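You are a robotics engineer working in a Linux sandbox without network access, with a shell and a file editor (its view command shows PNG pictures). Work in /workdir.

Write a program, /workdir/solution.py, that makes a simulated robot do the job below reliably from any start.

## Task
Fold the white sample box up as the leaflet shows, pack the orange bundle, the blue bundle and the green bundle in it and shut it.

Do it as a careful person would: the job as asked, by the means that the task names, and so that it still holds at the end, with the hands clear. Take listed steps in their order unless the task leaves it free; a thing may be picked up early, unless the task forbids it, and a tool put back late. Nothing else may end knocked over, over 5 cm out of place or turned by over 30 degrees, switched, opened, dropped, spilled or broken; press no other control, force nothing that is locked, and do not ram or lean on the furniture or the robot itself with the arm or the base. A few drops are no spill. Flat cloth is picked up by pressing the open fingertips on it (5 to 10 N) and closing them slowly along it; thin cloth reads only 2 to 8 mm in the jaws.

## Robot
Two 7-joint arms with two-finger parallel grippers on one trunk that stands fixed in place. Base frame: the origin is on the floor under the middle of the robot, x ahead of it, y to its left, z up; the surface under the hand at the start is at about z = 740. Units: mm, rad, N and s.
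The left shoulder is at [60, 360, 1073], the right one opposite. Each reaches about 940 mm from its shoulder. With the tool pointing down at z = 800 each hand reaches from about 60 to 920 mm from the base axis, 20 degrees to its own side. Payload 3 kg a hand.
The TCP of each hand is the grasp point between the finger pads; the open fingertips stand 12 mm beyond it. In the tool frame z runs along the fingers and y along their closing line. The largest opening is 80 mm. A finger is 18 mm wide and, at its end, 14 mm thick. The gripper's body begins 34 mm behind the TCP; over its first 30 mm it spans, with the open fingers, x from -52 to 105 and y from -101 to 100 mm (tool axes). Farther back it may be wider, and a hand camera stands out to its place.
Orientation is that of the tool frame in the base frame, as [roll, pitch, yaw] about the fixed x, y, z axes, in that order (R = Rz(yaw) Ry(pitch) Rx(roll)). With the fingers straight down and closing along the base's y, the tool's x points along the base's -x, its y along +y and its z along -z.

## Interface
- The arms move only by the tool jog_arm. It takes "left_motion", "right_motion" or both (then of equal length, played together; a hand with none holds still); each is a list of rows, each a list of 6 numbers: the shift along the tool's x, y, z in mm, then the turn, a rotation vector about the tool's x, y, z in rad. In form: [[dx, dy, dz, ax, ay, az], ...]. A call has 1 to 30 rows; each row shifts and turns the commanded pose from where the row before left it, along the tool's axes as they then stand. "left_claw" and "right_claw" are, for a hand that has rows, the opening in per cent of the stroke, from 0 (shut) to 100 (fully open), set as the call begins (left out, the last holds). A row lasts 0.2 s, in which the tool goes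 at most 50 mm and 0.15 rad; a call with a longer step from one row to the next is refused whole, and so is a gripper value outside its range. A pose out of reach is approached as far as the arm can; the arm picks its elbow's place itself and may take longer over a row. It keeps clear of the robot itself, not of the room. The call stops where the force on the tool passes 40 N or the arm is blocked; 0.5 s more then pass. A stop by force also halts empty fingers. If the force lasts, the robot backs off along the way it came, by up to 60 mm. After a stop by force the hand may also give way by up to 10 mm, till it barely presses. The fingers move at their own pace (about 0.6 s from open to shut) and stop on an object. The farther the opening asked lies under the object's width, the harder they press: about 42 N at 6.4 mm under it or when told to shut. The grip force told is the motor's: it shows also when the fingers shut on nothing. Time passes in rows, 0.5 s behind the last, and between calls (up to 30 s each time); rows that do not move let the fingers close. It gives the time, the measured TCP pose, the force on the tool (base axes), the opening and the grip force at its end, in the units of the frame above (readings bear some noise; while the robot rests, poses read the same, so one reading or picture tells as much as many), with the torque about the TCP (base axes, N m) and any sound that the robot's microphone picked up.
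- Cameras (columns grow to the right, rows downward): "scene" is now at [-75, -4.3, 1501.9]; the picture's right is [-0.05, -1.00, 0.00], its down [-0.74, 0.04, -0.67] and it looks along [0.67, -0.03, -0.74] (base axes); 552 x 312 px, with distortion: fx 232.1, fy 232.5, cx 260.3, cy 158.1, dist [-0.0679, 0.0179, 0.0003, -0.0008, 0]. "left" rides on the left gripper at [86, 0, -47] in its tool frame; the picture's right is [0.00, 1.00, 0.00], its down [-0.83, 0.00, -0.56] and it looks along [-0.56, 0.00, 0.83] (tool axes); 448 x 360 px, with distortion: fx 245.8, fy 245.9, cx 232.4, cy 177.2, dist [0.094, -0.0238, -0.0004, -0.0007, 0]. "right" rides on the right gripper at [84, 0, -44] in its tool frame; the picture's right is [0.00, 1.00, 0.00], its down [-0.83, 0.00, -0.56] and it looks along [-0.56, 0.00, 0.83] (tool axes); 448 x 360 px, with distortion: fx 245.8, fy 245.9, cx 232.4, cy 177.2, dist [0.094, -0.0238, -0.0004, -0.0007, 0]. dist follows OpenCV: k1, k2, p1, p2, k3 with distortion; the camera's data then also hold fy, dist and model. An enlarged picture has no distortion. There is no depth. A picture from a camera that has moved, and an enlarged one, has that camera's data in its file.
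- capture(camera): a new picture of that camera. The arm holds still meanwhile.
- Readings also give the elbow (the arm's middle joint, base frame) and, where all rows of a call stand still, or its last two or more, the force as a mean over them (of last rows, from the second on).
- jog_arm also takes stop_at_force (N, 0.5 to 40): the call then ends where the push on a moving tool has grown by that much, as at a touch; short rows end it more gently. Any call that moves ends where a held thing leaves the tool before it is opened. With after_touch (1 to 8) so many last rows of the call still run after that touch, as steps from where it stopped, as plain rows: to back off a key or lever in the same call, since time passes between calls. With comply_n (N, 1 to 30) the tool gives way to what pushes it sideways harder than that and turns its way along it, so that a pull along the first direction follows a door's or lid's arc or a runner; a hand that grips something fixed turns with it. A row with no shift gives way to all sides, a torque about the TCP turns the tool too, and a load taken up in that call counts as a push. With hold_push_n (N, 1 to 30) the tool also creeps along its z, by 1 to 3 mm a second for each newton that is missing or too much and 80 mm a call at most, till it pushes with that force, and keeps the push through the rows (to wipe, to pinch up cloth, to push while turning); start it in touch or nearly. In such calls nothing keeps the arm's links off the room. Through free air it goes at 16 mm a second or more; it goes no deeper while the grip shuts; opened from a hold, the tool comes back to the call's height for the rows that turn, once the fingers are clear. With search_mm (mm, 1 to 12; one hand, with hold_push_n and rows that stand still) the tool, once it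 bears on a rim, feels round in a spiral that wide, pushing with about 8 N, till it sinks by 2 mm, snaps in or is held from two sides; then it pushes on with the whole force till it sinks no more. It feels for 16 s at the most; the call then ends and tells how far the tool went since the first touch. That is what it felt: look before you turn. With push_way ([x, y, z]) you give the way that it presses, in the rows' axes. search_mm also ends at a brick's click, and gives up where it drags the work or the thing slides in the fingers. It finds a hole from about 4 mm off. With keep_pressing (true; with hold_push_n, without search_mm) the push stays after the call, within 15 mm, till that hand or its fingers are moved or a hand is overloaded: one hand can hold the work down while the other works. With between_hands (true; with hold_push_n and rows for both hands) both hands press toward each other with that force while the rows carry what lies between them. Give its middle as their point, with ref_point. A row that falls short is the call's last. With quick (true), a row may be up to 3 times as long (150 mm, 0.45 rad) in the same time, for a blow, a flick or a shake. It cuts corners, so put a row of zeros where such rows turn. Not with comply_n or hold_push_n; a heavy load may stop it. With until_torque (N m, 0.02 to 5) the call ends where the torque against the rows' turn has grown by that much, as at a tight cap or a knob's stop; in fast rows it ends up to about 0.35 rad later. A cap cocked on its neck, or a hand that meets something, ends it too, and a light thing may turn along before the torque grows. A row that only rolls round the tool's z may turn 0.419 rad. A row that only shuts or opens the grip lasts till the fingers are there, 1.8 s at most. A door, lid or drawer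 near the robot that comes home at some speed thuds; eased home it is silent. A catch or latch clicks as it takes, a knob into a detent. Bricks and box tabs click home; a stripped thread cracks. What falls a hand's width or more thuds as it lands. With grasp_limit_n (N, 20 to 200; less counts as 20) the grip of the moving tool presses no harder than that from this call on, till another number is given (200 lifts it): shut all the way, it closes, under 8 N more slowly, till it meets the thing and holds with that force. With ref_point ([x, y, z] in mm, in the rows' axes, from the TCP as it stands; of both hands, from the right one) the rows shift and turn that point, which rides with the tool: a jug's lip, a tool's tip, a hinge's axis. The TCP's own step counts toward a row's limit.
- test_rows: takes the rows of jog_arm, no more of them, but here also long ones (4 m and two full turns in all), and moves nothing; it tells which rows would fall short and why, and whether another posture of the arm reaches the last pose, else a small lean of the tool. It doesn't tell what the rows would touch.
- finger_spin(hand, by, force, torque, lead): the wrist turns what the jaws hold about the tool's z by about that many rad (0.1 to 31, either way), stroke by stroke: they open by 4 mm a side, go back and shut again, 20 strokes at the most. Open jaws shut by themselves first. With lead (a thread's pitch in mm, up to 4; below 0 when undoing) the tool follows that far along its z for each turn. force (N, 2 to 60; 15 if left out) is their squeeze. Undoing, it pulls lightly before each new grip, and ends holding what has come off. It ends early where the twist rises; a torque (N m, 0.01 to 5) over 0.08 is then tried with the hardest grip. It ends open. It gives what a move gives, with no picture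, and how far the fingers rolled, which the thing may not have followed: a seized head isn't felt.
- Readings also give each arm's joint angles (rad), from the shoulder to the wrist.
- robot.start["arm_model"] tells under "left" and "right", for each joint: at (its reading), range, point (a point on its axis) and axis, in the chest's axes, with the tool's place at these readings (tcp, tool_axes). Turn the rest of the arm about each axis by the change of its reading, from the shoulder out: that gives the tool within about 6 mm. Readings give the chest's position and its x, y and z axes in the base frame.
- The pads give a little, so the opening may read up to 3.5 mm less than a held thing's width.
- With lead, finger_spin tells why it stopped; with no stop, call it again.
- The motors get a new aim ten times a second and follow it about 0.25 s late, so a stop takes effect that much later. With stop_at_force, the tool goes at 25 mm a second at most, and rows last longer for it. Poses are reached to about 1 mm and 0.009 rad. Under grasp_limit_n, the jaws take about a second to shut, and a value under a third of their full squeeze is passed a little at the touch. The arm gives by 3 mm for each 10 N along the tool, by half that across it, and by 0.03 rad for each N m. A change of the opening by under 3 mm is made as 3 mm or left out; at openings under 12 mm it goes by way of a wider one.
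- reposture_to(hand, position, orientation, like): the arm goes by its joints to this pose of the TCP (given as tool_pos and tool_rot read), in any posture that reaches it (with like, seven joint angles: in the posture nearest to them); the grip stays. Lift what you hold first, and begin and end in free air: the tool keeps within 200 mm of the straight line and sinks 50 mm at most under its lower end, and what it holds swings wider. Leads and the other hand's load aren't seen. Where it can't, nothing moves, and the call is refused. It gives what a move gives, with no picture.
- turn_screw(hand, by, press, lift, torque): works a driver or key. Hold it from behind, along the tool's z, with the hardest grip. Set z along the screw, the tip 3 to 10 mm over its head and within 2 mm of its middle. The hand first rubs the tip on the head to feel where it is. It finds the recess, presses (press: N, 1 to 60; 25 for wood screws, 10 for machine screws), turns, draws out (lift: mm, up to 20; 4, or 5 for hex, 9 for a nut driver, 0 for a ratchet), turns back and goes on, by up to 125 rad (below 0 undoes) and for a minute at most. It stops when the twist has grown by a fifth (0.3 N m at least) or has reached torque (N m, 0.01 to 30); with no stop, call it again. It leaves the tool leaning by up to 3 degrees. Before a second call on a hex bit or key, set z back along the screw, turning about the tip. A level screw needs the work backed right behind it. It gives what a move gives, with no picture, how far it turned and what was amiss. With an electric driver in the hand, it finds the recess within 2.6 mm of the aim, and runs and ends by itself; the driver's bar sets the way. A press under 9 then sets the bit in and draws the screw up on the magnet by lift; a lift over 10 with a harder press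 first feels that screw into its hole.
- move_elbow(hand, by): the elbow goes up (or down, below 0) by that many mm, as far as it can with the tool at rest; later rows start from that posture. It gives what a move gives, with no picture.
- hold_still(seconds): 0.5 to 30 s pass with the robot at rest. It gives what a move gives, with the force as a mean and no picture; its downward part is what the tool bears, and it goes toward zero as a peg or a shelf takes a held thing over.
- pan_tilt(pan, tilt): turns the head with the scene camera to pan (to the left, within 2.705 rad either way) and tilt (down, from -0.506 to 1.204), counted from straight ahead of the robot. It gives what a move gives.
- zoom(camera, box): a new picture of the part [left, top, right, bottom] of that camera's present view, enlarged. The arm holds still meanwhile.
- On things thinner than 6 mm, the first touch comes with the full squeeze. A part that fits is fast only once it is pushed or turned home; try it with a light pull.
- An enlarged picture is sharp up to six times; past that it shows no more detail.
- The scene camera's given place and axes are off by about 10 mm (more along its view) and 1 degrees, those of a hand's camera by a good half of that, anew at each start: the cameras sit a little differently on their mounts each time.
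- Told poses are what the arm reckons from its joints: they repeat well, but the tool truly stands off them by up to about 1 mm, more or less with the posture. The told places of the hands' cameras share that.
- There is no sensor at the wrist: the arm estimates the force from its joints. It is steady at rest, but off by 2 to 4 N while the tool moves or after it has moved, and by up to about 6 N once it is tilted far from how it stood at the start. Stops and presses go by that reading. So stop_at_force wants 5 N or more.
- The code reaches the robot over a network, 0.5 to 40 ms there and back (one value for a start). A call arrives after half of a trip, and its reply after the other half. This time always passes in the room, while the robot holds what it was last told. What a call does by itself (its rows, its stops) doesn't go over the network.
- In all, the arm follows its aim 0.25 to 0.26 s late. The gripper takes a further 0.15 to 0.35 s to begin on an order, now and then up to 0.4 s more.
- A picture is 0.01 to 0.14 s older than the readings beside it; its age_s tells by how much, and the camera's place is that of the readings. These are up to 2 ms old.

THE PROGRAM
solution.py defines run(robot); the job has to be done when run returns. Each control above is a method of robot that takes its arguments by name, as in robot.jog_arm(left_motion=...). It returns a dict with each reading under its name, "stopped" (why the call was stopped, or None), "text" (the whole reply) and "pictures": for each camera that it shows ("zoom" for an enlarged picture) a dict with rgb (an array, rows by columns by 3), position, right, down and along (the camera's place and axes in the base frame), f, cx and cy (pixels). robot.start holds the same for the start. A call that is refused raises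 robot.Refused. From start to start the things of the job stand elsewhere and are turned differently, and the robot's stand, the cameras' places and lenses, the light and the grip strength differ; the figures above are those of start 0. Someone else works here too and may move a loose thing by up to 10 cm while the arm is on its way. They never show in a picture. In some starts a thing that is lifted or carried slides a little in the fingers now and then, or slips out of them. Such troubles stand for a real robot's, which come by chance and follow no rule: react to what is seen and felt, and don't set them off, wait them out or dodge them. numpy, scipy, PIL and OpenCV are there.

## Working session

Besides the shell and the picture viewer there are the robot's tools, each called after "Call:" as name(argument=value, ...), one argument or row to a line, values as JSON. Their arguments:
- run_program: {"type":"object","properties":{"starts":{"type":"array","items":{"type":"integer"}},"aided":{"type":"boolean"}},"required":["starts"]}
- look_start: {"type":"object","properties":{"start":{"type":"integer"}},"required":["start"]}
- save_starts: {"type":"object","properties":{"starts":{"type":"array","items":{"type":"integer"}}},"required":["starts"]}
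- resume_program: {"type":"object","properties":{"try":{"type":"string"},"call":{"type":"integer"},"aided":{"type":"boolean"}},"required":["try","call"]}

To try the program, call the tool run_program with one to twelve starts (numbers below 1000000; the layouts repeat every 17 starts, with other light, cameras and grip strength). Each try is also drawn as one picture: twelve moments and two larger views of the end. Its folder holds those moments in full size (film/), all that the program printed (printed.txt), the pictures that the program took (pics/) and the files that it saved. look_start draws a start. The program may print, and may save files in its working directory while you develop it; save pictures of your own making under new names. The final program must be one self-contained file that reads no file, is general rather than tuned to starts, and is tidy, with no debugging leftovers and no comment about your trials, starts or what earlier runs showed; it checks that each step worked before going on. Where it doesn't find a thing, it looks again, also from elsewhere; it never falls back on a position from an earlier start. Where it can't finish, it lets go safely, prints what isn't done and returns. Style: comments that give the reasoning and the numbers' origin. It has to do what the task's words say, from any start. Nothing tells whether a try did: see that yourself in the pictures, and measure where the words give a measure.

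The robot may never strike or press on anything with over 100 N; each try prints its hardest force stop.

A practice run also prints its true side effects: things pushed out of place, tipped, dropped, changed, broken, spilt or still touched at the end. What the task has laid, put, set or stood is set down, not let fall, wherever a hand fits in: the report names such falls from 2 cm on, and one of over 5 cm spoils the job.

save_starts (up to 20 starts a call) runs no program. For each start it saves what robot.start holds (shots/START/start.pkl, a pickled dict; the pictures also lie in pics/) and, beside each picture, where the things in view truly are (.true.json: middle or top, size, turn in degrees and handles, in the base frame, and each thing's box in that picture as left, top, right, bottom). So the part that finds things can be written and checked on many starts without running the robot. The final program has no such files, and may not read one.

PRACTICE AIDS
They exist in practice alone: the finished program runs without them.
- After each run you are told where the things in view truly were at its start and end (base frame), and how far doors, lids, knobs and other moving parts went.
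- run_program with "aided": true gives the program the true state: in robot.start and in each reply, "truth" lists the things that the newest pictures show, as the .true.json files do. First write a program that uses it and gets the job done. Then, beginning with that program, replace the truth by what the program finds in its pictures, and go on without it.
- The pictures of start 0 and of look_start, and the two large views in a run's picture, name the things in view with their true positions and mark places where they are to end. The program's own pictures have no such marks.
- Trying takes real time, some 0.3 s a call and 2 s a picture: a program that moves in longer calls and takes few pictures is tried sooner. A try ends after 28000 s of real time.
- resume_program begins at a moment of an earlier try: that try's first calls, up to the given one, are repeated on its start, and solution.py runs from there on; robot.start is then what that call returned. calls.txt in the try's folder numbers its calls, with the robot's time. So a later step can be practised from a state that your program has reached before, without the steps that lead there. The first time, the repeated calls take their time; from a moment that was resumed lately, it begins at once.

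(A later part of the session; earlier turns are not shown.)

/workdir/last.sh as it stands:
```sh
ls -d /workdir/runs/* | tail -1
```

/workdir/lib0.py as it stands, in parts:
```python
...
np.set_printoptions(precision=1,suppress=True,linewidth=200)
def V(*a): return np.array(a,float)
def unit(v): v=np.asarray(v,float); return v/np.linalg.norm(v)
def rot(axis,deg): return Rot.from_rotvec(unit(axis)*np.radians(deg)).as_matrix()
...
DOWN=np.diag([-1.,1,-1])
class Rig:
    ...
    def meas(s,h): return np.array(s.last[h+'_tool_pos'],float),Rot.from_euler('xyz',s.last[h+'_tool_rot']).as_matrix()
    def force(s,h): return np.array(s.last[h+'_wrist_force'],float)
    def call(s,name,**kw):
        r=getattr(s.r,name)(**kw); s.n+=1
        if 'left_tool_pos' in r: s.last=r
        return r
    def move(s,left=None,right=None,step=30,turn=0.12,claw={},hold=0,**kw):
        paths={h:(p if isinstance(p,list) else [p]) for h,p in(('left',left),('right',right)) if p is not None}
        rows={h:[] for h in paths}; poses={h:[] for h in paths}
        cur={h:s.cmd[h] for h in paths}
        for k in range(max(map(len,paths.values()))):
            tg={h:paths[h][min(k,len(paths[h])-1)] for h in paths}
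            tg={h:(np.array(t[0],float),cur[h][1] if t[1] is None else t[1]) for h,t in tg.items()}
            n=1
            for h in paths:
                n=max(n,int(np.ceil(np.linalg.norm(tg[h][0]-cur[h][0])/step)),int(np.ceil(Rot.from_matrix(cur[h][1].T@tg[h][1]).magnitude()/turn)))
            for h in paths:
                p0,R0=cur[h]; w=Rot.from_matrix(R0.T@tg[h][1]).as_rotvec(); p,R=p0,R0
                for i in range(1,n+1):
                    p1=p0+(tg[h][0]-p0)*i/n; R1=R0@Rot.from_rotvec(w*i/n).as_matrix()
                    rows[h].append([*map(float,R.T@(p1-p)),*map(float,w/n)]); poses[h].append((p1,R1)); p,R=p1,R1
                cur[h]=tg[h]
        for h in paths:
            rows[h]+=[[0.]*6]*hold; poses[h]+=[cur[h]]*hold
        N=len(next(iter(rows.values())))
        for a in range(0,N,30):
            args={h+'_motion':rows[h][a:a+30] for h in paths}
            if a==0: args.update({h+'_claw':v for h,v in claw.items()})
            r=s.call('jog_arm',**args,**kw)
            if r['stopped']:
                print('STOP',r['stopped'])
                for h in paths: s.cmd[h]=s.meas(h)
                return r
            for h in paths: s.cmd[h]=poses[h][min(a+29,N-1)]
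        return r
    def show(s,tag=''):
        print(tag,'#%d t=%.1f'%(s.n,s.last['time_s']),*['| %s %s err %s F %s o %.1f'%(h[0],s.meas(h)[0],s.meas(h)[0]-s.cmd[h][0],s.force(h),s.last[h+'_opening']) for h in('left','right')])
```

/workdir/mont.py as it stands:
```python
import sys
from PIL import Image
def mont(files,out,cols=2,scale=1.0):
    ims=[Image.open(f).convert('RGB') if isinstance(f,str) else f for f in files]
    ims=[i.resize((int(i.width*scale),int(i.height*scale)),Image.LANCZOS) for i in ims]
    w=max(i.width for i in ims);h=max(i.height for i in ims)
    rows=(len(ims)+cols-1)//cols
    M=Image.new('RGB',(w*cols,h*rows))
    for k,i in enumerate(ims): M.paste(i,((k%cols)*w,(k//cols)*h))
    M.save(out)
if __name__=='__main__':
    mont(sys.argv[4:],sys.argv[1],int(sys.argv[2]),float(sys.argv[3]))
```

Call:
run_program(
  starts=[0],
)

```text
start 0: the program ran to its end; ended at 13 s after 11 calls; force stops 0; side effects: none; picture: runs/004_start0/film.png
truly, at the start (base frame, mm): white sample box middle [571.0, -52.0, 741.0], turned -90.0 degrees; orange bundle middle [721.0, 168.0, 748.0], turned 3.0 degrees; white sample box inside top [573.0, -52.0, 743.0], turned -90.0 degrees; blue bundle middle [612.0, -315.0, 748.0], turned 14.0 degrees; green bundle middle [671.0, 251.0, 748.0], turned 5.0 degrees; black thumb nut middle [650.0, 358.0, 747.0], turned -90.0 degrees; white sample box right front ear middle [484.0, -205.0, 741.0], turned to -0.0 degrees (shut 90.0, open 0.0); black thumb nut middle [720.0, 358.0, 747.0], turned -90.0 degrees; white sample box right side middle [571.0, -205.0, 741.0], turned to 0.0 degrees (shut 90.0, open 0.0); clamp bar middle [720.0, 415.0, 744.0], turned 0.0 degrees; scrap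 tray middle [540.0, 460.0, 752.0], turned -90.0 degrees; black thumb nut middle [790.0, 358.0, 747.0], turned -90.0 degrees; wire staple middle [600.0, -405.0, 757.0], turned -90.0 degrees; white sample box right back ear middle [659.0, -205.0, 741.0], turned to 0.0 degrees (shut 90.0, open 0.0); white sample box front wall middle [483.0, -52.0, 741.0], turned to -0.0 degrees (shut 90.0, open 0.0); wire staple middle [645.0, -405.0, 757.0], turned -90.0 degrees
truly, at the end (base frame, mm): white sample box middle [571.0, -52.0, 741.0], turned -90.0 degrees; orange bundle middle [721.0, 168.0, 748.0], turned 3.0 degrees; white sample box inside top [573.0, -52.0, 743.0], turned -90.0 degrees; blue bundle middle [612.0, -315.0, 748.0], turned 14.0 degrees; green bundle middle [671.0, 251.0, 748.0], turned 5.0 degrees; white sample box left side middle [571.0, 101.0, 741.0], turned to 0.0 degrees (shut 90.0, open 0.0); white sample box left front ear middle [483.0, 101.0, 741.0], turned to -0.0 degrees (shut 90.0, open 0.0); white sample box left back ear middle [658.0, 101.0, 741.0], turned to 0.0 degrees (shut 90.0, open 0.0); white sample box right side middle [571.0, -205.0, 741.0], turned to 0.0 degrees (shut 90.0, open 0.0); white sample box left lid wing middle [745.0, 90.0, 741.0], turned to 0.0 degrees (shut 90.0, open 0.0); white sample box right front ear middle [484.0, -205.0, 741.0], turned to -0.0 degrees (shut 90.0, open 0.0); white sample box front wall middle [483.0, -52.0, 741.0], turned to -0.0 degrees (shut 90.0, open 0.0); white sample box right back ear middle [659.0, -205.0, 741.0], turned to 0.0 degrees (shut 90.0, open 0.0); white sample box back wall middle [659.0, -52.0, 741.0], turned to -0.0 degrees (shut 90.0, open 0.0); white sample box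 wall top middle [453.0, -52.0, 741.0], turned to -0.0 degrees (shut 90.0, open 0.0); white sample box inner wall middle [424.0, -52.0, 741.0], turned to -0.0 degrees (shut 90.0, open 0.0)
truly, parts that move: white sample box right front ear turns from 90 (shut) to 0 (open) degrees: -0 at the start, -0 to -0 on the way, -0 at the end; white sample box right side turns from 90 (shut) to 0 (open) degrees: 0 at the start, 0 to 0 on the way, 0 at the end; white sample box right back ear turns from 90 (shut) to 0 (open) degrees: 0 at the start, 0 to 0 on the way, 0 at the end; white sample box front wall turns from 90 (shut) to 0 (open) degrees: -0 at the start, -0 to -0 on the way, -0 at the end; white sample box left side turns from 90 (shut) to 0 (open) degrees: 0 at the start, 0 to 0 on the way, 0 at the end; white sample box left front ear turns from 90 (shut) to 0 (open) degrees: -0 at the start, -0 to -0 on the way, -0 at the end; white sample box left back ear turns from 90 (shut) to 0 (open) degrees: 0 at the start, 0 to 0 on the way, 0 at the end; white sample box left lid wing turns from 90 (shut) to 0 (open) degrees: 0 at the start, 0 to 0 on the way, 0 at the end
 #1 t=3.5 | l [559.8 130.4 930.6] err [-0.2  0.4  0.6] F [-1.7 -1.   1.3] o 80.0 | r [ 559.7 -230.2 1000.6] err [-0.3 -0.2  0.6] F [ 0.4  5.6 -3.4] o 80.0
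 #4 t=7.0 | l [561.  131.1 930.7] err [1.  1.1 0.7] F [-2.6  0.3  0.5] o 80.0 | r [ 559.7 -230.3 1000.4] err [-0.3 -0.3  0.4] F [ 0.3  5.8 -3.5] o 80.0
 #8 t=9.6 | l [561.  131.  930.7] err [1.  1.  0.7] F [-2.5  0.1  0.5] o 0.0 | r [ 559.8 -230.4 1000.4] err [-0.2 -0.4  0.4] F [ 0.3  5.7 -3.6] o 80.0
 #10 t=13.0 | l [561.1 131.  930.6] err [1.1 1.  0.6] F [-2.2 -0.6  2.4] o 0.0 | r [ 559.8 -230.3 1000.4] err [-0.2 -0.3  0.4] F [ 0.4  5.8 -3.6] o 80.0
```

```bash
cd /workdir; d=$(./last.sh); ls $d/pics/*.png; python3 mont.py v/a.png 3 1.3 $(ls $d/pics/*.png | grep -v 000_)
```

```text
/workdir/runs/004_start0/pics/000_left.png
/workdir/runs/004_start0/pics/000_right.png
/workdir/runs/004_start0/pics/000_scene.png
/workdir/runs/004_start0/pics/002_right.png
/workdir/runs/004_start0/pics/003_zoom.png
/workdir/runs/004_start0/pics/006_right.png
/workdir/runs/004_start0/pics/007_zoom.png
/workdir/runs/004_start0/pics/008_zoom.png
/workdir/runs/004_start0/pics/010_zoom.png
/workdir/runs/004_start0/pics/013_zoom.png
```

View /workdir/v/a.png

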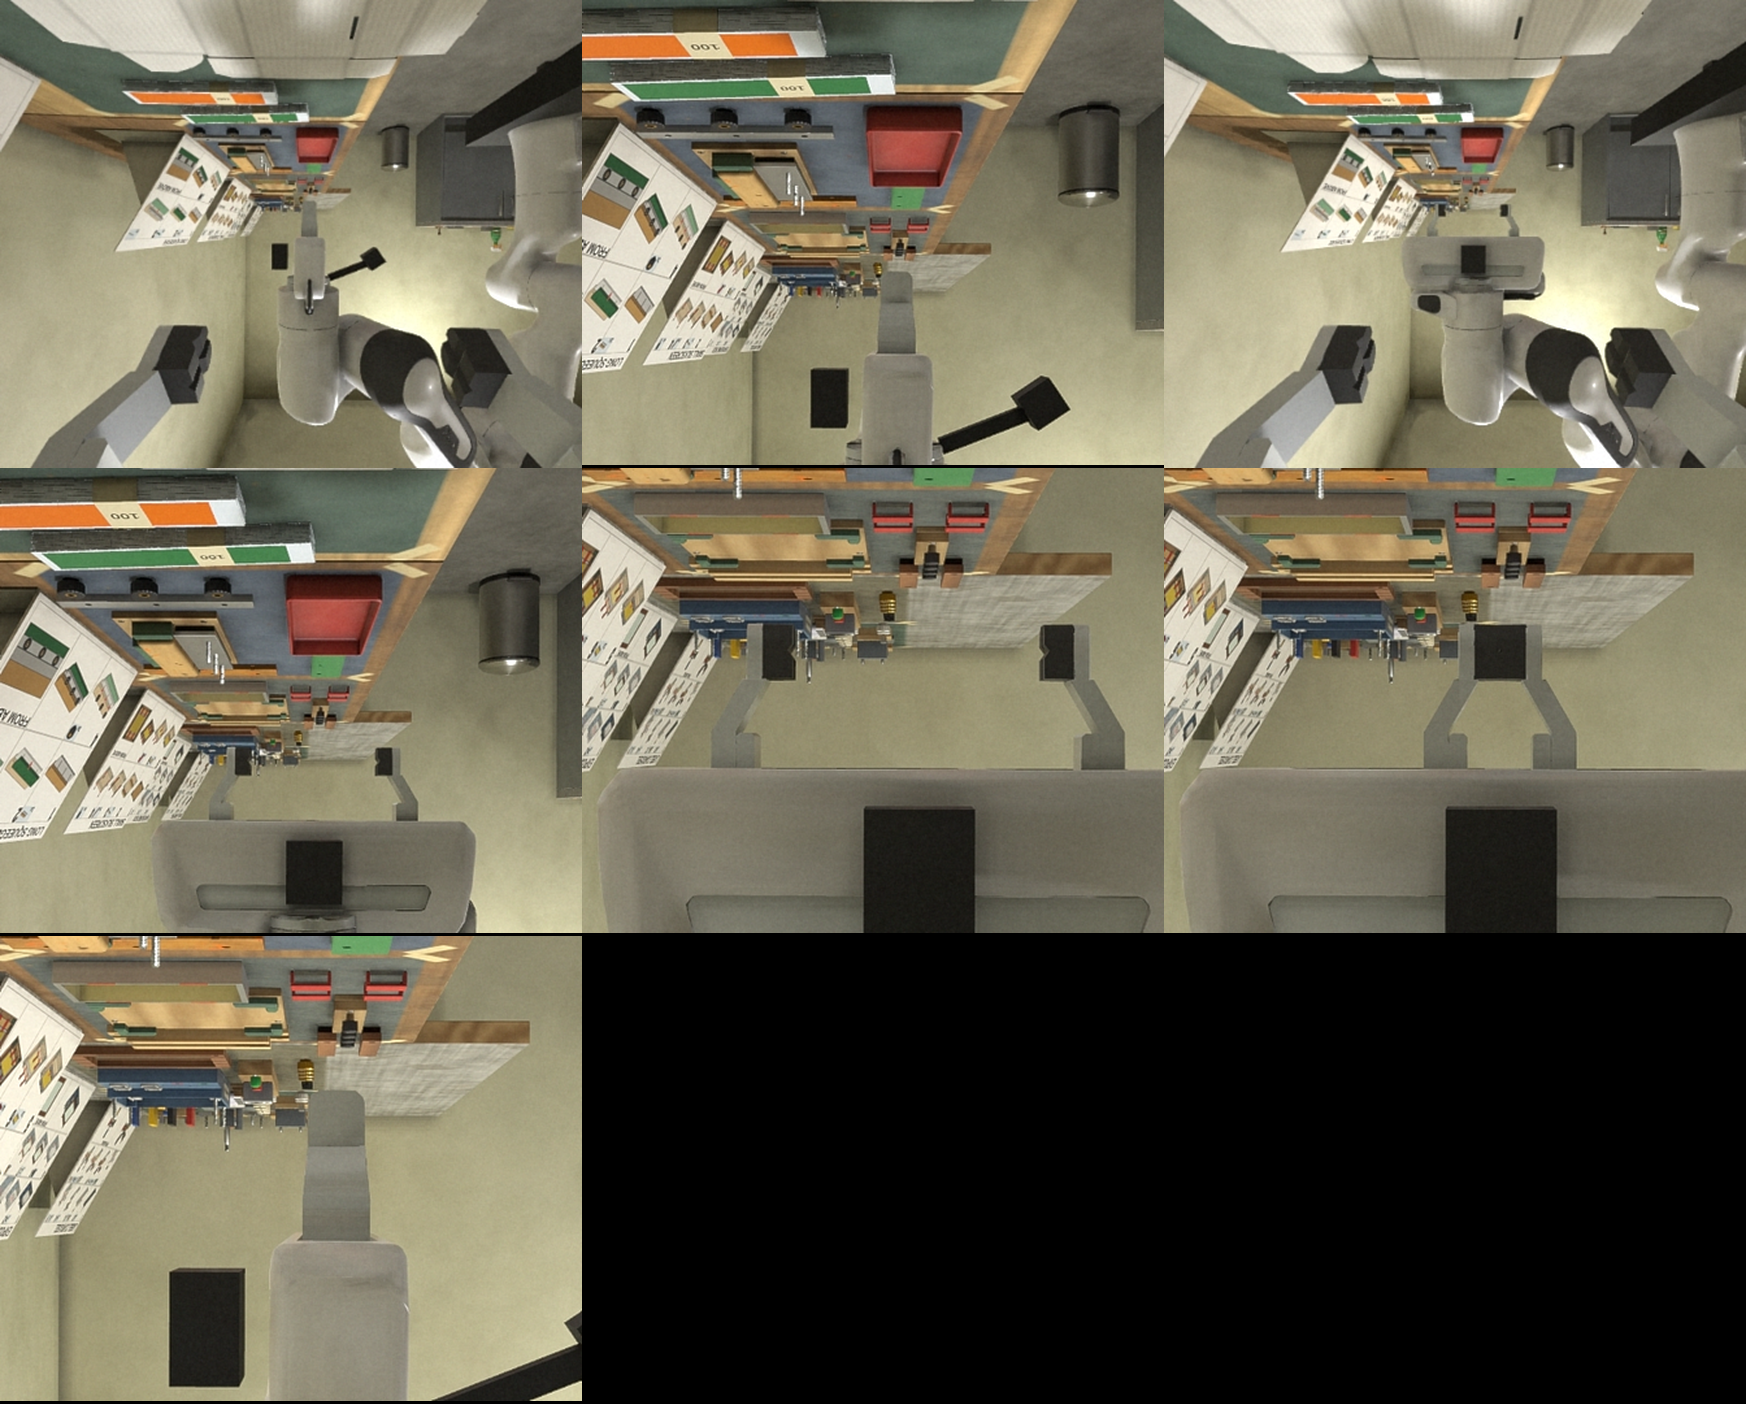

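```bash
cd /workdir; cat >> lib0.py <<'E'
SH={'right front ear':'RF','right back ear':'RB','left front ear':'LF','left back ear':'LB','right side':'RS','left side':'LS','front wall':'FW','wall top':'WT','inner wall':'IW','back wall':'BW','lid':'LID','lid flap':'TK','right lid wing':'RW','left lid wing':'LW'}
def angles(r):
    out={}
    for t in r.get('truth') or []:
        n=t['name']
        if n=='white sample box': out['box']=(t['centre'],t['yaw'],t['tilt'])
        elif n[17:] in SH: out[SH[n[17:]]]=t['now']
    return ' '.join('%s=%s'%kv for kv in sorted(out.items()))
def boxframe(r):
    t=[t for t in r['truth'] if t['name']=='white sample box'][0]
    return V(t['centre'][0],t['centre'][1],740),rot(Z,t['yaw']+90)
E
cat > exp.py <<'E'
def run(robot):
    g=Rig(robot); c,B=boxframe(robot.start)
    P=lambda u,v,z,R:(c+B@V(u,v,z)-12*(B@R)[:,2],B@R)
    RL=rot(Z,-90)@DOWN; RR=rot(Z,90)@DOWN
    def log(tag): g.show(tag); print('    ',angles(g.last))
    g.move(left=P(0,60,80,RL),right=P(0,-200,80,RR),claw={'left':0,'right':0}); log('above')
    g.move(left=P(0,60,10,RL),right=P(0,-200,10,RR)); log('near')
    g.move(left=P(0,60,-5,RL),stop_at_force=8); log('touch L')
    g.move(left=P(0,60,0,RL)); log('press L')
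    g.move(right=P(0,-200,-5,RR),stop_at_force=6); log('touch R')
    g.move(right=P(0,-200,0.7,RR)); log('R')
    for v in (-190,-188,-186): g.move(right=P(0,v,0.7,RR)); log('edge')
    for a in (5,10,20,30):
        g.move(right=P(0,-126.3-9-51*np.cos(np.radians(a)),0.7+51*np.sin(np.radians(a))*.8,RR),step=3); log('arc %d'%a)
    g.call('zoom',camera='scene',box=[200,105,340,215])
    g.move(right=P(0,-126.3-10.5,21,RR),step=6); log('90')
    g.move(right=P(0,-200,21,RR),step=6); log('released')
    g.call('capture',camera='left')
    g.call('hold_still',seconds=5); log('5s')
E
cat lib0.py exp.py > solution.py
```

```text
(no output)
```

Call:
run_program(
  starts=[0],
  aided=true,
)

```text
start 0: the program ran to its end; ended at 25 s after 18 calls; force stops 0; side effects: sample box is still touched; picture: runs/005_start0/film.png
truly, at the start (base frame, mm): white sample box middle [571.0, -52.0, 741.0], turned -90.0 degrees; orange bundle middle [721.0, 168.0, 748.0], turned 3.0 degrees; white sample box inside top [573.0, -52.0, 743.0], turned -90.0 degrees; blue bundle middle [612.0, -315.0, 748.0], turned 14.0 degrees; green bundle middle [671.0, 251.0, 748.0], turned 5.0 degrees; black thumb nut middle [650.0, 358.0, 747.0], turned -90.0 degrees; white sample box right front ear middle [484.0, -205.0, 741.0], turned to -0.0 degrees (shut 90.0, open 0.0); black thumb nut middle [720.0, 358.0, 747.0], turned -90.0 degrees; white sample box right side middle [571.0, -205.0, 741.0], turned to 0.0 degrees (shut 90.0, open 0.0); clamp bar middle [720.0, 415.0, 744.0], turned 0.0 degrees; scrap tray middle [540.0, 460.0, 752.0], turned -90.0 degrees; black thumb nut middle [790.0, 358.0, 747.0], turned -90.0 degrees; wire staple middle [600.0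, -405.0, 757.0], turned -90.0 degrees; white sample box right back ear middle [659.0, -205.0, 741.0], turned to 0.0 degrees (shut 90.0, open 0.0); white sample box front wall middle [483.0, -52.0, 741.0], turned to -0.0 degrees (shut 90.0, open 0.0); wire staple middle [645.0, -405.0, 757.0], turned -90.0 degrees
truly, at the end (base frame, mm): white sample box middle [572.0, -50.0, 742.0], turned -90.0 degrees; orange bundle middle [721.0, 168.0, 748.0], turned 3.0 degrees; white sample box inside top [574.0, -50.0, 743.0], turned -90.0 degrees; blue bundle middle [612.0, -315.0, 748.0], turned 14.0 degrees; green bundle middle [671.0, 251.0, 748.0], turned 5.0 degrees; white sample box right side middle [572.0, -203.0, 742.0], turned to 0.1 degrees (shut 90.0, open 0.0); white sample box left side middle [572.0, 103.0, 742.0], turned to 0.0 degrees (shut 90.0, open 0.0); white sample box right front ear middle [484.0, -203.0, 742.0], turned to 0.0 degrees (shut 90.0, open 0.0); white sample box right back ear middle [659.0, -203.0, 742.0], turned to 0.0 degrees (shut 90.0, open 0.0); white sample box front wall middle [484.0, -50.0, 742.0], turned to 0.0 degrees (shut 90.0, open 0.0); white sample box back wall middle [660.0, -50.0, 741.0], turned to -0.0 degrees (shut 90.0, open 0.0); white sample box left front ear middle [485.0, 103.0, 742.0], turned to 0.0 degrees (shut 90.0, open 0.0); white sample box wall top middle [454.0, -50.0, 742.0], turned to -0.0 degrees (shut 90.0, open 0.0); wire staple middle [600.0, -405.0, 757.0], turned -90.0 degrees; white sample box inner wall middle [425.0, -50.0, 742.0], turned to -0.0 degrees (shut 90.0, open 0.0); wire staple middle [645.0, -405.0, 757.0], turned -90.0 degrees
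truly, parts that move: white sample box right front ear turns from 90 (shut) to 0 (open) degrees: -0 at the start, -0 to -0 on the way, 0 at the end; white sample box right side turns from 90 (shut) to 0 (open) degrees: 0 at the start, 0 to 0.1 on the way, 0.1 at the end; white sample box right back ear turns from 90 (shut) to 0 (open) degrees: 0 at the start, 0 to 0 on the way, 0 at the end; white sample box front wall turns from 90 (shut) to 0 (open) degrees: -0 at the start, -0 to -0 on the way, 0 at the end; white sample box left side turns from 90 (shut) to 0 (open) degrees: 0 at the start, 0 to 0 on the way, 0 at the end; white sample box back wall turns from 90 (shut) to 0 (open) degrees: -0 at the start, -0 to -0 on the way, -0 at the end; white sample box left back ear turns from 90 (shut) to 0 (open) degrees: 0 at the start, 0 to 0 on the way, 0 at the end; white sample box left front ear turns from 90 (shut) to 0 (open) degrees: -0 at the start, -0 to -0 on the way, 0 at the end
0], -90.0, 0)
edge #8 t=10.0 | l [571.    7.7 755.3] err [ 0.  -0.3  3.3] F [-2.8 -0.7  3.2] o 0.0 | r [ 570.8 -239.8  752.5] err [-0.2  0.2 -0.2] F [ 0.2  0.4 -0.5] o 0.0
     BW=-0.0 FW=0.0 IW=-0.0 LB=0.0 LF=0.0 LS=0.0 RB=0.0 RF=0.0 RS=-0.0 WT=-0.0 box=([572.0, -52.0, 742.0], -90.0, 0)
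edge #9 t=10.7 | l [571.    7.8 755.3] err [ 0.  -0.2  3.3] F [-2.8 -0.7  3.2] o 0.0 | r [ 570.8 -238.   752.4] err [-0.2  0.  -0.3] F [ 0.   0.5 -0.5] o 0.0
     BW=-0.0 FW=0.0 IW=-0.0 LB=0.0 LF=0.0 LS=0.0 RB=0.0 RF=0.0 RS=-0.0 WT=-0.0 box=([572.0, -50.0, 742.0], -90.0, 0)
arc 5 #10 t=11.7 | l [571.    7.7 755.3] err [ 0.  -0.3  3.3] F [-2.8 -0.7  3.2] o 0.0 | r [ 571.1 -237.6  756.4] err [0.1 0.5 0.1] F [-0.1  2.  -0.7] o 0.0
     BW=-0.0 FW=0.0 IW=-0.0 LB=0.0 LF=0.0 LS=0.0 RB=0.0 RF=0.0 RS=0.1 WT=-0.0 box=([572.0, -50.0, 742.0], -90.0, 0)
arc 10 #11 t=12.6 | l [571.    7.8 755.3] err [ 0.  -0.2  3.3] F [-2.8 -0.8  3.3] o 0.0 | r [ 571.  -237.8  759.8] err [ 0.  -0.3  0. ] F [ 0.1  2.  -1.7] o 0.0
     BW=-0.0 FW=0.0 IW=-0.0 LB=0.0 LF=0.0 LS=0.0 RB=0.0 RF=0.0 RS=0.1 WT=-0.0 box=([572.0, -50.0, 742.0], -90.0, 0)
arc 20 #12 t=13.7 | l [571.    7.7 755.3] err [ 0.  -0.3  3.3] F [-2.6 -0.7  3.3] o 0.0 | r [ 570.8 -235.2  767. ] err [-0.2  0.   0.3] F [ 0.4  1.7 -1.5] o 0.0
     BW=-0.0 FW=0.0 IW=-0.0 LB=0.0 LF=0.0 LS=0.0 RB=0.0 RF=0.0 RS=0.1 WT=-0.0 box=([572.0, -50.0, 742.0], -90.0, 0)
arc 30 #13 t=14.9 | l [571.    7.7 755.3] err [ 0.  -0.3  3.3] F [-2.8 -0.7  3.2] o 0.0 | r [ 571.4 -231.4  772.9] err [ 0.4  0.1 -0.2] F [ 0.3  0.4 -1.8] o 0.0
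     BW=-0.0 FW=0.0 IW=-0.0 LB=0.0 LF=0.0 LS=0.0 RB=0.0 RF=0.0 RS=0.1 WT=-0.0 box=([572.0, -50.0, 742.0], -90.0, 0)
90 #15 t=17.1 | l [571.    7.7 755.3] err [ 0.  -0.3  3.3] F [-2.8 -0.7  3.2] o 0.0 | r [ 570.9 -188.7  772.8] err [-0.1  0.1 -0.2] F [-0.8 -0.6 -1.6] o 0.0
     BW=-0.0 FW=0.0 IW=-0.0 LB=0.0 LF=0.0 LS=0.0 RB=0.0 RF=0.0 RS=0.1 RW=0.0 WT=-0.0 box=([572.0, -50.0, 742.0], -90.0, 0)
released #16 t=19.8 | l [571.    7.8 755.3] err [ 0.  -0.2  3.3] F [-2.9 -0.4  3.7] o 0.0 | r [ 571.  -251.8  772.8] err [ 0.   0.2 -0.2] F [-0.4  1.2  0. ] o 0.0
     BW=-0.0 FW=0.0 IW=-0.0 LB=0.0 LF=0.0 LS=0.0 RB=0.0 RF=0.0 RS=0.1 WT=-0.0 box=([572.0, -50.0, 742.0], -90.0, 0)
5s #18 t=25.4 | l [571.    7.8 755.3] err [ 0.  -0.2  3.3] F [-2.9 -0.8  3.3] o 0.0 | r [ 571.2 -251.8  772.8] err [ 0.2  0.2 -0.2] F [-0.3  1.1  0.1] o 0.0
     BW=-0.0 FW=0.0 IW=-0.0 LB=0.0 LF=0.0 LS=0.0 RB=0.0 RF=0.0 RS=0.1 WT=-0.0 box=([572.0, -50.0, 742.0], -90.0, 0)
```

```bash
cd /workdir; d=$(./last.sh); cat $d/printed.txt; python3 mont.py v/a.png 2 1.3 $(ls $d/pics/*.png | grep -v 000_)
```

```text
above #1 t=3.3 | l [570.5   7.9 832.1] err [-0.5 -0.1  0.1] F [-1.9 -1.8  1.8] o 0.0 | r [ 570.9 -251.8  831.6] err [-0.1  0.2 -0.4] F [-0.7  0.1 -0.5] o 0.0
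     BW=-0.0 FW=-0.0 IW=-0.0 LB=0.0 LF=-0.0 LS=0.0 RB=0.0 RF=-0.0 RS=0.0 WT=-0.0 box=([571.0, -52.0, 741.0], -90.0, 0)
near #2 t=4.5 | l [570.7   7.7 762.5] err [-0.3 -0.3  0.5] F [-3.3  1.5  2.5] o 0.0 | r [ 571.6 -252.3  761.5] err [ 0.6 -0.3 -0.5] F [-0.3  1.1 -0.6] o 0.0
     BW=-0.0 FW=-0.0 IW=-0.0 LB=0.0 LF=-0.0 LS=0.0 RB=0.0 RF=-0.0 RS=0.0 WT=-0.0 box=([571.0, -52.0, 741.0], -90.0, 0)
STOP stopped in row 1 (left hand): the force on the tool changed by as much as was asked; the commanded pose now lies on the row's line, as far along as the tool got
touch L #3 t=5.8 | l [570.9   7.7 755.3] err [0. 0. 0.] F [-3.2 -0.6  3.4] o 0.0 | r [ 571.4 -252.5  761.7] err [ 0.4 -0.5 -0.3] F [-0.1  1.6 -0.6] o 0.0
     BW=-0.0 FW=0.0 IW=-0.0 LB=0.0 LF=0.0 LS=0.0 RB=0.0 RF=0.0 RS=0.0 WT=-0.0 box=([571.0, -52.0, 741.0], -90.0, 0)
press L #4 t=6.5 | l [571.    7.8 755.2] err [ 0.  -0.2  3.2] F [-5.5 -0.8  9.2] o 0.0 | r [ 571.2 -252.4  761.7] err [ 0.2 -0.4 -0.3] F [-0.1  1.6 -0.6] o 0.0
     BW=-0.0 FW=0.0 IW=-0.0 LB=0.0 LF=0.0 LS=0.0 RB=0.0 RF=0.0 RS=0.0 WT=-0.0 box=([571.0, -52.0, 741.0], -90.0, 0)
STOP stopped in row 1 (right hand): the force on the tool changed by as much as was asked; the commanded pose now lies on the row's line, as far along as the tool got
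touch R #5 t=7.8 | l [570.9   7.9 755.3] err [-0.1 -0.1  3.3] F [-2.9 -0.6  3.5] o 0.0 | r [ 571.2 -252.4  752.5] err [0. 0. 0.] F [-1.   1.1  1.2] o 0.0
     BW=-0.0 FW=0.0 IW=-0.0 LB=0.0 LF=0.0 LS=0.0 RB=0.0 RF=0.0 RS=0.0 WT=-0.0 box=([572.0, -52.0, 742.0], -90.0, 0)
R #6 t=8.5 | l [571.    7.8 755.3] err [ 0.  -0.2  3.3] F [-2.9 -0.6  3.3] o 0.0 | r [ 571.2 -252.5  752.5] err [ 0.2 -0.5 -0.2] F [-0.5  1.4  0.2] o 0.0
     BW=-0.0 FW=0.0 IW=-0.0 LB=0.0 LF=0.0 LS=0.0 RB=0.0 RF=0.0 RS=0.0 WT=-0.0 box=([572.0, -52.0, 742.0], -90.0, 0)
edge #7 t=9.3 | l [571.    7.6 755.3] err [ 0.  -0.4  3.3] F [-2.8 -0.8  3.2] o 0.0 | r [ 570.9 -241.9  752.6] err [-0.1  0.1 -0.1] F [ 0.2  1.  -1.3] o 0.0
     BW=-0.0 FW=0.0 IW=-0.0 LB=0.0 LF=0.0 LS=0.0 RB=0.0 RF=0.0 RS=0.0 WT=-0.0 box=([572.0, -52.0, 742.0], -90.0, 0)
edge #8 t=10.0 | l [571.    7.7 755.3] err [ 0.  -0.3  3.3] F [-2.8 -0.7  3.2] o 0.0 | r [ 570.8 -239.8  752.5] err [-0.2  0.2 -0.2] F [ 0.2  0.4 -0.5] o 0.0
     BW=-0.0 FW=0.0 IW=-0.0 LB=0.0 LF=0.0 LS=0.0 RB=0.0 RF=0.0 RS=-0.0 WT=-0.0 box=([572.0, -52.0, 742.0], -90.0, 0)
edge #9 t=10.7 | l [571.    7.8 755.3] err [ 0.  -0.2  3.3] F [-2.8 -0.7  3.2] o 0.0 | r [ 570.8 -238.   752.4] err [-0.2  0.  -0.3] F [ 0.   0.5 -0.5] o 0.0
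     BW=-0.0 FW=0.0 IW=-0.0 LB=0.0 LF=0.0 LS=0.0 RB=0.0 RF=0.0 RS=-0.0 WT=-0.0 box=([572.0, -50.0, 742.0], -90.0, 0)
arc 5 #10 t=11.7 | l [571.    7.7 755.3] err [ 0.  -0.3  3.3] F [-2.8 -0.7  3.2] o 0.0 | r [ 571.1 -237.6  756.4] err [0.1 0.5 0.1] F [-0.1  2.  -0.7] o 0.0
     BW=-0.0 FW=0.0 IW=-0.0 LB=0.0 LF=0.0 LS=0.0 RB=0.0 RF=0.0 RS=0.1 WT=-0.0 box=([572.0, -50.0, 742.0], -90.0, 0)
arc 10 #11 t=12.6 | l [571.    7.8 755.3] err [ 0.  -0.2  3.3] F [-2.8 -0.8  3.3] o 0.0 | r [ 571.  -237.8  759.8] err [ 0.  -0.3  0. ] F [ 0.1  2.  -1.7] o 0.0
     BW=-0.0 FW=0.0 IW=-0.0 LB=0.0 LF=0.0 LS=0.0 RB=0.0 RF=0.0 RS=0.1 WT=-0.0 box=([572.0, -50.0, 742.0], -90.0, 0)
arc 20 #12 t=13.7 | l [571.    7.7 755.3] err [ 0.  -0.3  3.3] F [-2.6 -0.7  3.3] o 0.0 | r [ 570.8 -235.2  767. ] err [-0.2  0.   0.3] F [ 0.4  1.7 -1.5] o 0.0
     BW=-0.0 FW=0.0 IW=-0.0 LB=0.0 LF=0.0 LS=0.0 RB=0.0 RF=0.0 RS=0.1 WT=-0.0 box=([572.0, -50.0, 742.0], -90.0, 0)
arc 30 #13 t=14.9 | l [571.    7.7 755.3] err [ 0.  -0.3  3.3] F [-2.8 -0.7  3.2] o 0.0 | r [ 571.4 -231.4  772.9] err [ 0.4  0.1 -0.2] F [ 0.3  0.4 -1.8] o 0.0
     BW=-0.0 FW=0.0 IW=-0.0 LB=0.0 LF=0.0 LS=0.0 RB=0.0 RF=0.0 RS=0.1 WT=-0.0 box=([572.0, -50.0, 742.0], -90.0, 0)
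90 #15 t=17.1 | l [571.    7.7 755.3] err [ 0.  -0.3  3.3] F [-2.8 -0.7  3.2] o 0.0 | r [ 570.9 -188.7  772.8] err [-0.1  0.1 -0.2] F [-0.8 -0.6 -1.6] o 0.0
     BW=-0.0 FW=0.0 IW=-0.0 LB=0.0 LF=0.0 LS=0.0 RB=0.0 RF=0.0 RS=0.1 RW=0.0 WT=-0.0 box=([572.0, -50.0, 742.0], -90.0, 0)
released #16 t=19.8 | l [571.    7.8 755.3] err [ 0.  -0.2  3.3] F [-2.9 -0.4  3.7] o 0.0 | r [ 571.  -251.8  772.8] err [ 0.   0.2 -0.2] F [-0.4  1.2  0. ] o 0.0
     BW=-0.0 FW=0.0 IW=-0.0 LB=0.0 LF=0.0 LS=0.0 RB=0.0 RF=0.0 RS=0.1 WT=-0.0 box=([572.0, -50.0, 742.0], -90.0, 0)
5s #18 t=25.4 | l [571.    7.8 755.3] err [ 0.  -0.2  3.3] F [-2.9 -0.8  3.3] o 0.0 | r [ 571.2 -251.8  772.8] err [ 0.2  0.2 -0.2] F [-0.3  1.1  0.1] o 0.0
     BW=-0.0 FW=0.0 IW=-0.0 LB=0.0 LF=0.0 LS=0.0 RB=0.0 RF=0.0 RS=0.1 WT=-0.0 box=([572.0, -50.0, 742.0], -90.0, 0)
```

View /workdir/v/a.png

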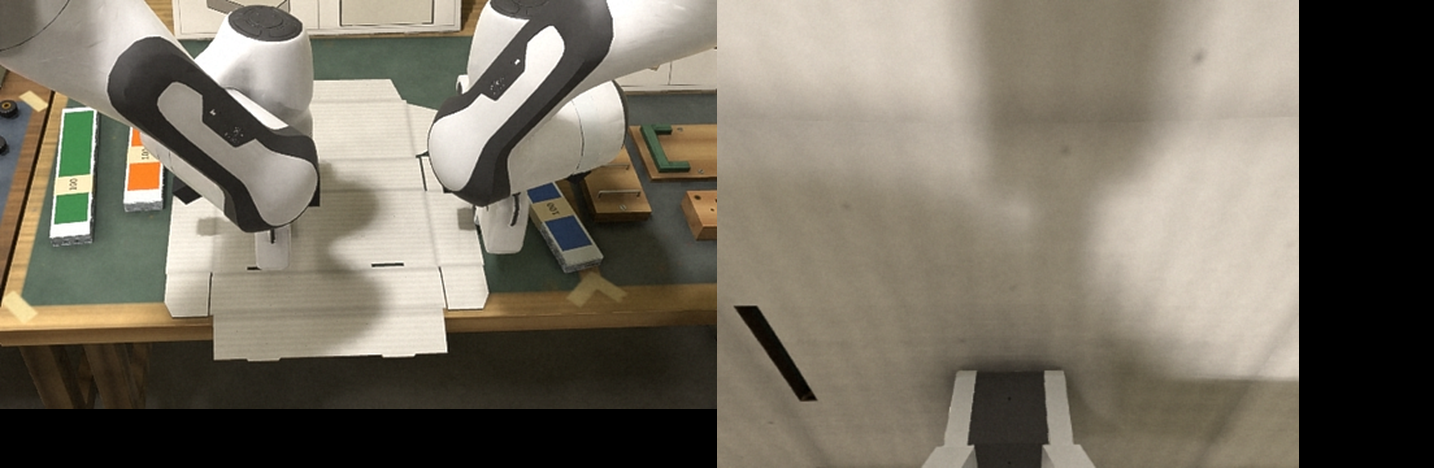

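```bash
cd /workdir; python3 - <<'E'
s=open('lib0.py').read()
s=s.replace("print('STOP',r['stopped'])","LOG('STOP',r['stopped'][:110])").replace("print(tag,'#%d","LOG(tag,'#%d")
s=s.replace("def V(*a)","_lf=open('log.txt','w')\ndef LOG(*a): print(*a,file=_lf,flush=True)\ndef V(*a)")
open('lib0.py','w').write(s)
E
cat > exp.py <<'E'
def run(robot):
    g=Rig(robot); c,B=boxframe(robot.start)
    P=lambda u,v,z,R:(c+B@V(u,v,z)-12*(B@R)[:,2],B@R)
    RL=rot(Z,-90)@DOWN; RR=rot(Z,90)@DOWN
    def log(tag): LOG(tag,g.n,'t%.0f'%g.last['time_s'],g.force('left'),g.force('right'),g.meas('right')[0]-g.cmd['right'][0],' '.join(a for a in angles(g.last).replace(', ',',').split() if not a.endswith(('=0.0','=-0.0'))))
    g.move(left=P(0,60,80,RL),right=P(0,-200,80,RR),claw={'left':0,'right':0})
    g.move(left=P(0,60,5,RL),right=P(0,-200,10,RR)); log('near')
    r=g.move(left=P(0,60,5,RL),hold=4,hold_push_n=20,keep_pressing=True); log('press L'); LOG(r['text'][:300])
    g.move(right=P(0,-200,0.7,RR)); log('R')
    for v in (-190,-188,-186,-185): g.move(right=P(0,v,0.7,RR)); log('edge')
    for a in (5,10,20,30):
        g.move(right=P(0,-126.3-9-50*np.cos(np.radians(a)),0.7+51*np.sin(np.radians(a))*.8,RR),step=3); log('arc %d'%a)
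    g.move(right=P(0,-126.3-10.5,21,RR),step=6); log('90')
    g.move(right=P(0,-200,21,RR),step=6); log('released')
    g.call('hold_still',seconds=5); log('5s')
    g.move(right=P(0,-126.3-10.5,21,RR),step=6); log('90')
    g.call('hold_still',seconds=10); log('10s')
    g.move(right=P(0,-200,21,RR),step=6); log('released')
    for a in (110,130,150,165):
        arc=[P(0,-126.3-9-38*np.cos(np.radians(b))-1.5*np.sin(np.radians(b)),1.5+38*np.sin(np.radians(b))-1.5*np.cos(np.radians(b)),RR) for b in np.arange(90,a+1,5)]
        g.move(right=[P(0,-200,38,RR)]+arc,step=10); log('over %d'%a)
        g.move(right=arc[::-1]+[P(0,-200,38,RR)],step=10); log('released')
    g.call('hold_still',seconds=30); log('30s')
E
cat lib0.py exp.py > solution.py
```

```text
(no output)
```

Call:
run_program(
  starts=[0],
  aided=true,
)

```text
start 0: the program ran to its end; ended at 104 s after 27 calls; force stops 0; side effects: sample box is still touched; picture: runs/006_start0/film.png
truly, at the start (base frame, mm): white sample box middle [571.0, -52.0, 741.0], turned -90.0 degrees; orange bundle middle [721.0, 168.0, 748.0], turned 3.0 degrees; white sample box inside top [573.0, -52.0, 743.0], turned -90.0 degrees; blue bundle middle [612.0, -315.0, 748.0], turned 14.0 degrees; green bundle middle [671.0, 251.0, 748.0], turned 5.0 degrees; black thumb nut middle [650.0, 358.0, 747.0], turned -90.0 degrees; white sample box right front ear middle [484.0, -205.0, 741.0], turned to -0.0 degrees (shut 90.0, open 0.0); black thumb nut middle [720.0, 358.0, 747.0], turned -90.0 degrees; white sample box right side middle [571.0, -205.0, 741.0], turned to 0.0 degrees (shut 90.0, open 0.0); clamp bar middle [720.0, 415.0, 744.0], turned 0.0 degrees; scrap tray middle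 [540.0, 460.0, 752.0], turned -90.0 degrees; black thumb nut middle [790.0, 358.0, 747.0], turned -90.0 degrees; wire staple middle [600.0, -405.0, 757.0], turned -90.0 degrees; white sample box right back ear middle [659.0, -205.0, 741.0], turned to 0.0 degrees (shut 90.0, open 0.0); white sample box front wall middle [483.0, -52.0, 741.0], turned to -0.0 degrees (shut 90.0, open 0.0); wire staple middle [645.0, -405.0, 757.0], turned -90.0 degrees
truly, at the end (base frame, mm): white sample box middle [573.0, -53.0, 741.0], turned -90.0 degrees; orange bundle middle [721.0, 168.0, 748.0], turned 3.0 degrees; white sample box inside top [575.0, -53.0, 743.0], turned -90.0 degrees; blue bundle middle [612.0, -315.0, 748.0], turned 14.0 degrees; green bundle middle [671.0, 251.0, 748.0], turned 5.0 degrees; white sample box right side middle [573.0, -206.0, 742.0], turned to 0.8 degrees (shut 90.0, open 0.0); white sample box left side middle [573.0, 100.0, 741.0], turned to 0.0 degrees (shut 90.0, open 0.0); white sample box right front ear middle [486.0, -206.0, 742.0], turned to -0.0 degrees (shut 90.0, open 0.0); white sample box back wall middle [661.0, -53.0, 741.0], turned to 0.0 degrees (shut 90.0, open 0.0); white sample box front wall middle [485.0, -53.0, 742.0], turned to 0.0 degrees (shut 90.0, open 0.0); white sample box right back ear middle [661.0, -206.0, 742.0], turned to -0.0 degrees (shut 90.0, open 0.0); white sample box left back ear middle [661.0, 100.0, 742.0], turned to 0.0 degrees (shut 90.0, open 0.0); white sample box left front ear middle [485.0, 100.0, 742.0], turned to -0.0 degrees (shut 90.0, open 0.0); white sample box wall top middle [455.0, -53.0, 742.0], turned to -0.0 degrees (shut 90.0, open 0.0); white sample box inner wall middle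 [426.0, -53.0, 741.0], turned to -0.0 degrees (shut 90.0, open 0.0); white sample box lid middle [744.0, -53.0, 741.0], turned to -0.0 degrees (shut 90.0, open 0.0)
truly, parts that move: white sample box right front ear turns from 90 (shut) to 0 (open) degrees: -0 at the start, -0 to -0 on the way, -0 at the end; white sample box right side turns from 90 (shut) to 0 (open) degrees: 0 at the start, 0 to 3.6 on the way, 0.8 at the end; white sample box right back ear turns from 90 (shut) to 0 (open) degrees: 0 at the start, 0 to 0 on the way, -0 at the end; white sample box front wall turns from 90 (shut) to 0 (open) degrees: -0 at the start, -0 to -0 on the way, 0 at the end; white sample box left side turns from 90 (shut) to 0 (open) degrees: 0 at the start, 0 to 0 on the way, 0 at the end; white sample box back wall turns from 90 (shut) to 0 (open) degrees: -0 at the start, -0 to -0 on the way, 0 at the end; white sample box left back ear turns from 90 (shut) to 0 (open) degrees: 0 at the start, 0 to 0 on the way, 0 at the end; white sample box left front ear turns from 90 (shut) to 0 (open) degrees: -0 at the start, -0 to -0 on the way, -0 at the end
```

```bash
cd /workdir; d=$(./last.sh); ls $d; cat $d/log.txt
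```

```text
calls.txt
film
film.png
log.txt
pics
printed.txt
solution.py
near 2 t4 [-3.4  1.6  2.4] [-0.3  1.  -0.4] [ 0.6 -0.2 -0.5] box=([571.0,-52.0,741.0],-90.0,0)
press L 3 t6 [-9.   5.1 20.3] [-0.3  1.2 -1.1] [ 0.1 -0.4 -0.1] box=([572.0,-52.0,741.0],-90.0,0)
time_s: 6.0
left_tool_pos: [571.5, 7.9, 755.1]
left_tool_rot: [3.14, 0.0, 1.572]
left_wrist_force: [-9.0, 5.1, 20.3]
left_mean force: [-8.12, 4.4, 17.31]
left_still pressing with: 20
left_torque: [0.06, -0.19, -0.08]
left_opening: 0.0
left_finger_force: 31.5
left_joint angles: [0.353, 0.749, 0.244, 
R 4 t7 [-9.4  5.2 21.1] [-0.1  0.5 -0.1] [-0.6 -0.1  0. ] box=([572.0,-52.0,741.0],-90.0,0)
edge 5 t8 [-8.6  4.7 19.8] [-0.6 -1.2 -1.6] [-0.4  0.1  0.3] box=([572.0,-52.0,741.0],-90.0,0)
edge 6 t8 [-8.3  4.6 19.7] [-1.4 -2.7  0.1] [ 0.1 -0.6 -0.1] box=([572.0,-53.0,741.0],-90.0,0)
edge 7 t9 [-8.8  4.8 20.2] [-0.3 -5.6 -1.3] [ 0.1 -2.5  0. ] RS=0.1 box=([572.0,-53.0,741.0],-90.0,0)
edge 8 t10 [-8.6  5.  20.2] [-0.7 -7.9 -1.2] [ 0.1 -3.4  0. ] box=([572.0,-52.0,741.0],-90.0,0)
arc 5 9 t11 [-8.6  5.  20.3] [-1.  -6.8 -2.6] [ 0.3 -3.1 -0.5] RS=3.6 box=([572.0,-52.0,741.0],-90.0,0)
arc 10 10 t12 [-8.2  4.4 19.8] [-0.6  1.2 -0.5] [ 0.6  0.6 -0.3] RS=0.8 box=([572.0,-52.0,741.0],-90.0,0)
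arc 20 11 t13 [-8.3  4.5 20.1] [ 0.   0.8 -2.2] [0.7 0.4 0. ] RS=0.8 box=([572.0,-52.0,741.0],-90.0,0)
arc 30 12 t14 [-7.8  4.5 19.6] [ 0.9  0.4 -2.3] [-0.1  0.4 -0.1] RS=0.8 box=([572.0,-52.0,741.0],-90.0,0)
90 13 t16 [-8.   4.3 20.1] [-0.3 -0.4 -0.6] [-0.4  0.8  0. ] RS=0.8 box=([572.0,-53.0,741.0],-90.0,0)
released 14 t19 [-8.2  5.  20.8] [-1.2  1.4  0.5] [0.3 1.2 0. ] RS=0.8 box=([572.0,-53.0,741.0],-90.0,0)
5s 15 t24 [-7.4  4.  19.7] [-1.2  1.4  0.6] [0.2 0.9 0.2] RS=0.8 box=([572.0,-53.0,741.0],-90.0,0)
90 16 t27 [-7.1  3.7 19.6] [ 0.  -0.1 -0.5] [-0.2  0.  -0.1] RS=0.8 box=([572.0,-53.0,741.0],-90.0,0)
10s 17 t38 [-6.6  3.4 19.3] [-0.1 -0.2 -0.4] [-0.2 -0.2 -0.2] RS=0.8 box=([573.0,-53.0,741.0],-90.0,0)
released 18 t40 [-6.7  3.9 19.6] [-0.4  2.   1. ] [-0.4  0.6  0.1] RS=0.8 box=([573.0,-53.0,741.0],-90.0,0)
over 110 19 t43 [-6.5  3.2 19.5] [-1.9  0.5 -0.1] [-0.1  0.4  0.3] RS=0.8 box=([573.0,-53.0,741.0],-90.0,0)
released 20 t46 [-6.2  3.8 19.5] [ 0.2  2.4 -0.9] [-0.2  1.4  0.2] RS=0.8 box=([573.0,-53.0,741.0],-90.0,0)
over 130 21 t50 [-6.   3.3 19.1] [ 0.4 -0.8  0.6] [ 0.1  0.6 -0.4] RS=0.8 box=([573.0,-53.0,741.0],-90.0,0)
released 22 t54 [-6.1  3.2 19.3] [-1.4  1.6  0.5] [0.3 1.2 0.3] RS=0.8 box=([573.0,-53.0,741.0],-90.0,0)
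over 150 23 t58 [-5.9  2.9 19. ] [-1.1  0.2  1.8] [ 0.4  0.2 -0.1] RS=0.8 box=([573.0,-53.0,741.0],-90.0,0)
released 24 t63 [-5.9  3.5 19.5] [-1.7  2.4  1.8] [ 0.3  0.9 -0.3] RS=0.8 box=([573.0,-53.0,741.0],-90.0,0)
over 165 25 t68 [-5.5  2.7 18.9] [-2.   0.   0.1] [-0.1  1.  -0.1] RS=0.8 box=([573.0,-53.0,741.0],-90.0,0)
released 26 t73 [-5.4  3.2 21. ] [-1.5  1.8  0.7] [-0.2  1.1  0.2] RS=0.8 box=([573.0,-53.0,741.0],-90.0,0)
30s 27 t104 [-4.5  2.4 20.3] [-1.6  1.4  1. ] [-0.3  1.2  0. ] RS=0.8 box=([573.0,-53.0,741.0],-90.0,0)
```

```bash
cd /workdir; cat >> lib0.py <<'E'
def mklog(g):
    def log(tag): LOG(tag,'#%d'%g.n,'t%.0f'%g.last['time_s'],g.force('left'),g.force('right'),g.meas('right')[0]-g.cmd['right'][0],' '.join(a for a in angles(g.last).replace(', ',',').replace('.0,',',').split() if not a.endswith(('=0.0','=-0.0'))))
    return log
E
cat > exp.py <<'E'
def run(robot):
    g=Rig(robot); c,B=boxframe(robot.start); log=mklog(g)
    def P(u,v,z,R,pt=(0,0,12)): return (c+B@V(u,v,z)-(B@R)@V(*pt),B@R)
    RL=rot(Z,-90)@DOWN; RR=rot(Z,90)@DOWN
    g.move(left=P(0,80,80,RL),right=P(0,-200,80,DOWN),claw={'left':0,'right':0})
    g.move(left=P(0,80,5,RL))
    r=g.move(left=P(0,80,5,RL),hold=4,hold_push_n=25,keep_pressing=True); log('press L')
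    for name,R,pt,claw,push in (('outer',DOWN,(0,13.5,12),0,3),('pad',rot(X,3.5)@DOWN,(0,-40,12),100,3)):
        LOG(name)
        g.move(right=P(0,-186,40,R,pt),claw={'right':claw})
        g.move(right=P(0,-186,10,R,pt))
        g.move(right=P(0,-186,-0.5+(1 if claw else 0),R,pt)); log('down')
        g.move(right=P(0,-180+push,0+(1 if claw else 0),R,pt),step=2); log('edge')
        for a in (2,4,6,8,10,14,20,30):
            g.move(right=P(0,-126.3-(53.7-push)*np.cos(np.radians(a)),51*np.sin(np.radians(a)),R,pt),step=3); log('arc %d'%a)
        g.move(right=P(0,-190,30,R,pt)); log('off')
E
cat lib0.py exp.py > solution.py
```

```text
(no output)
```

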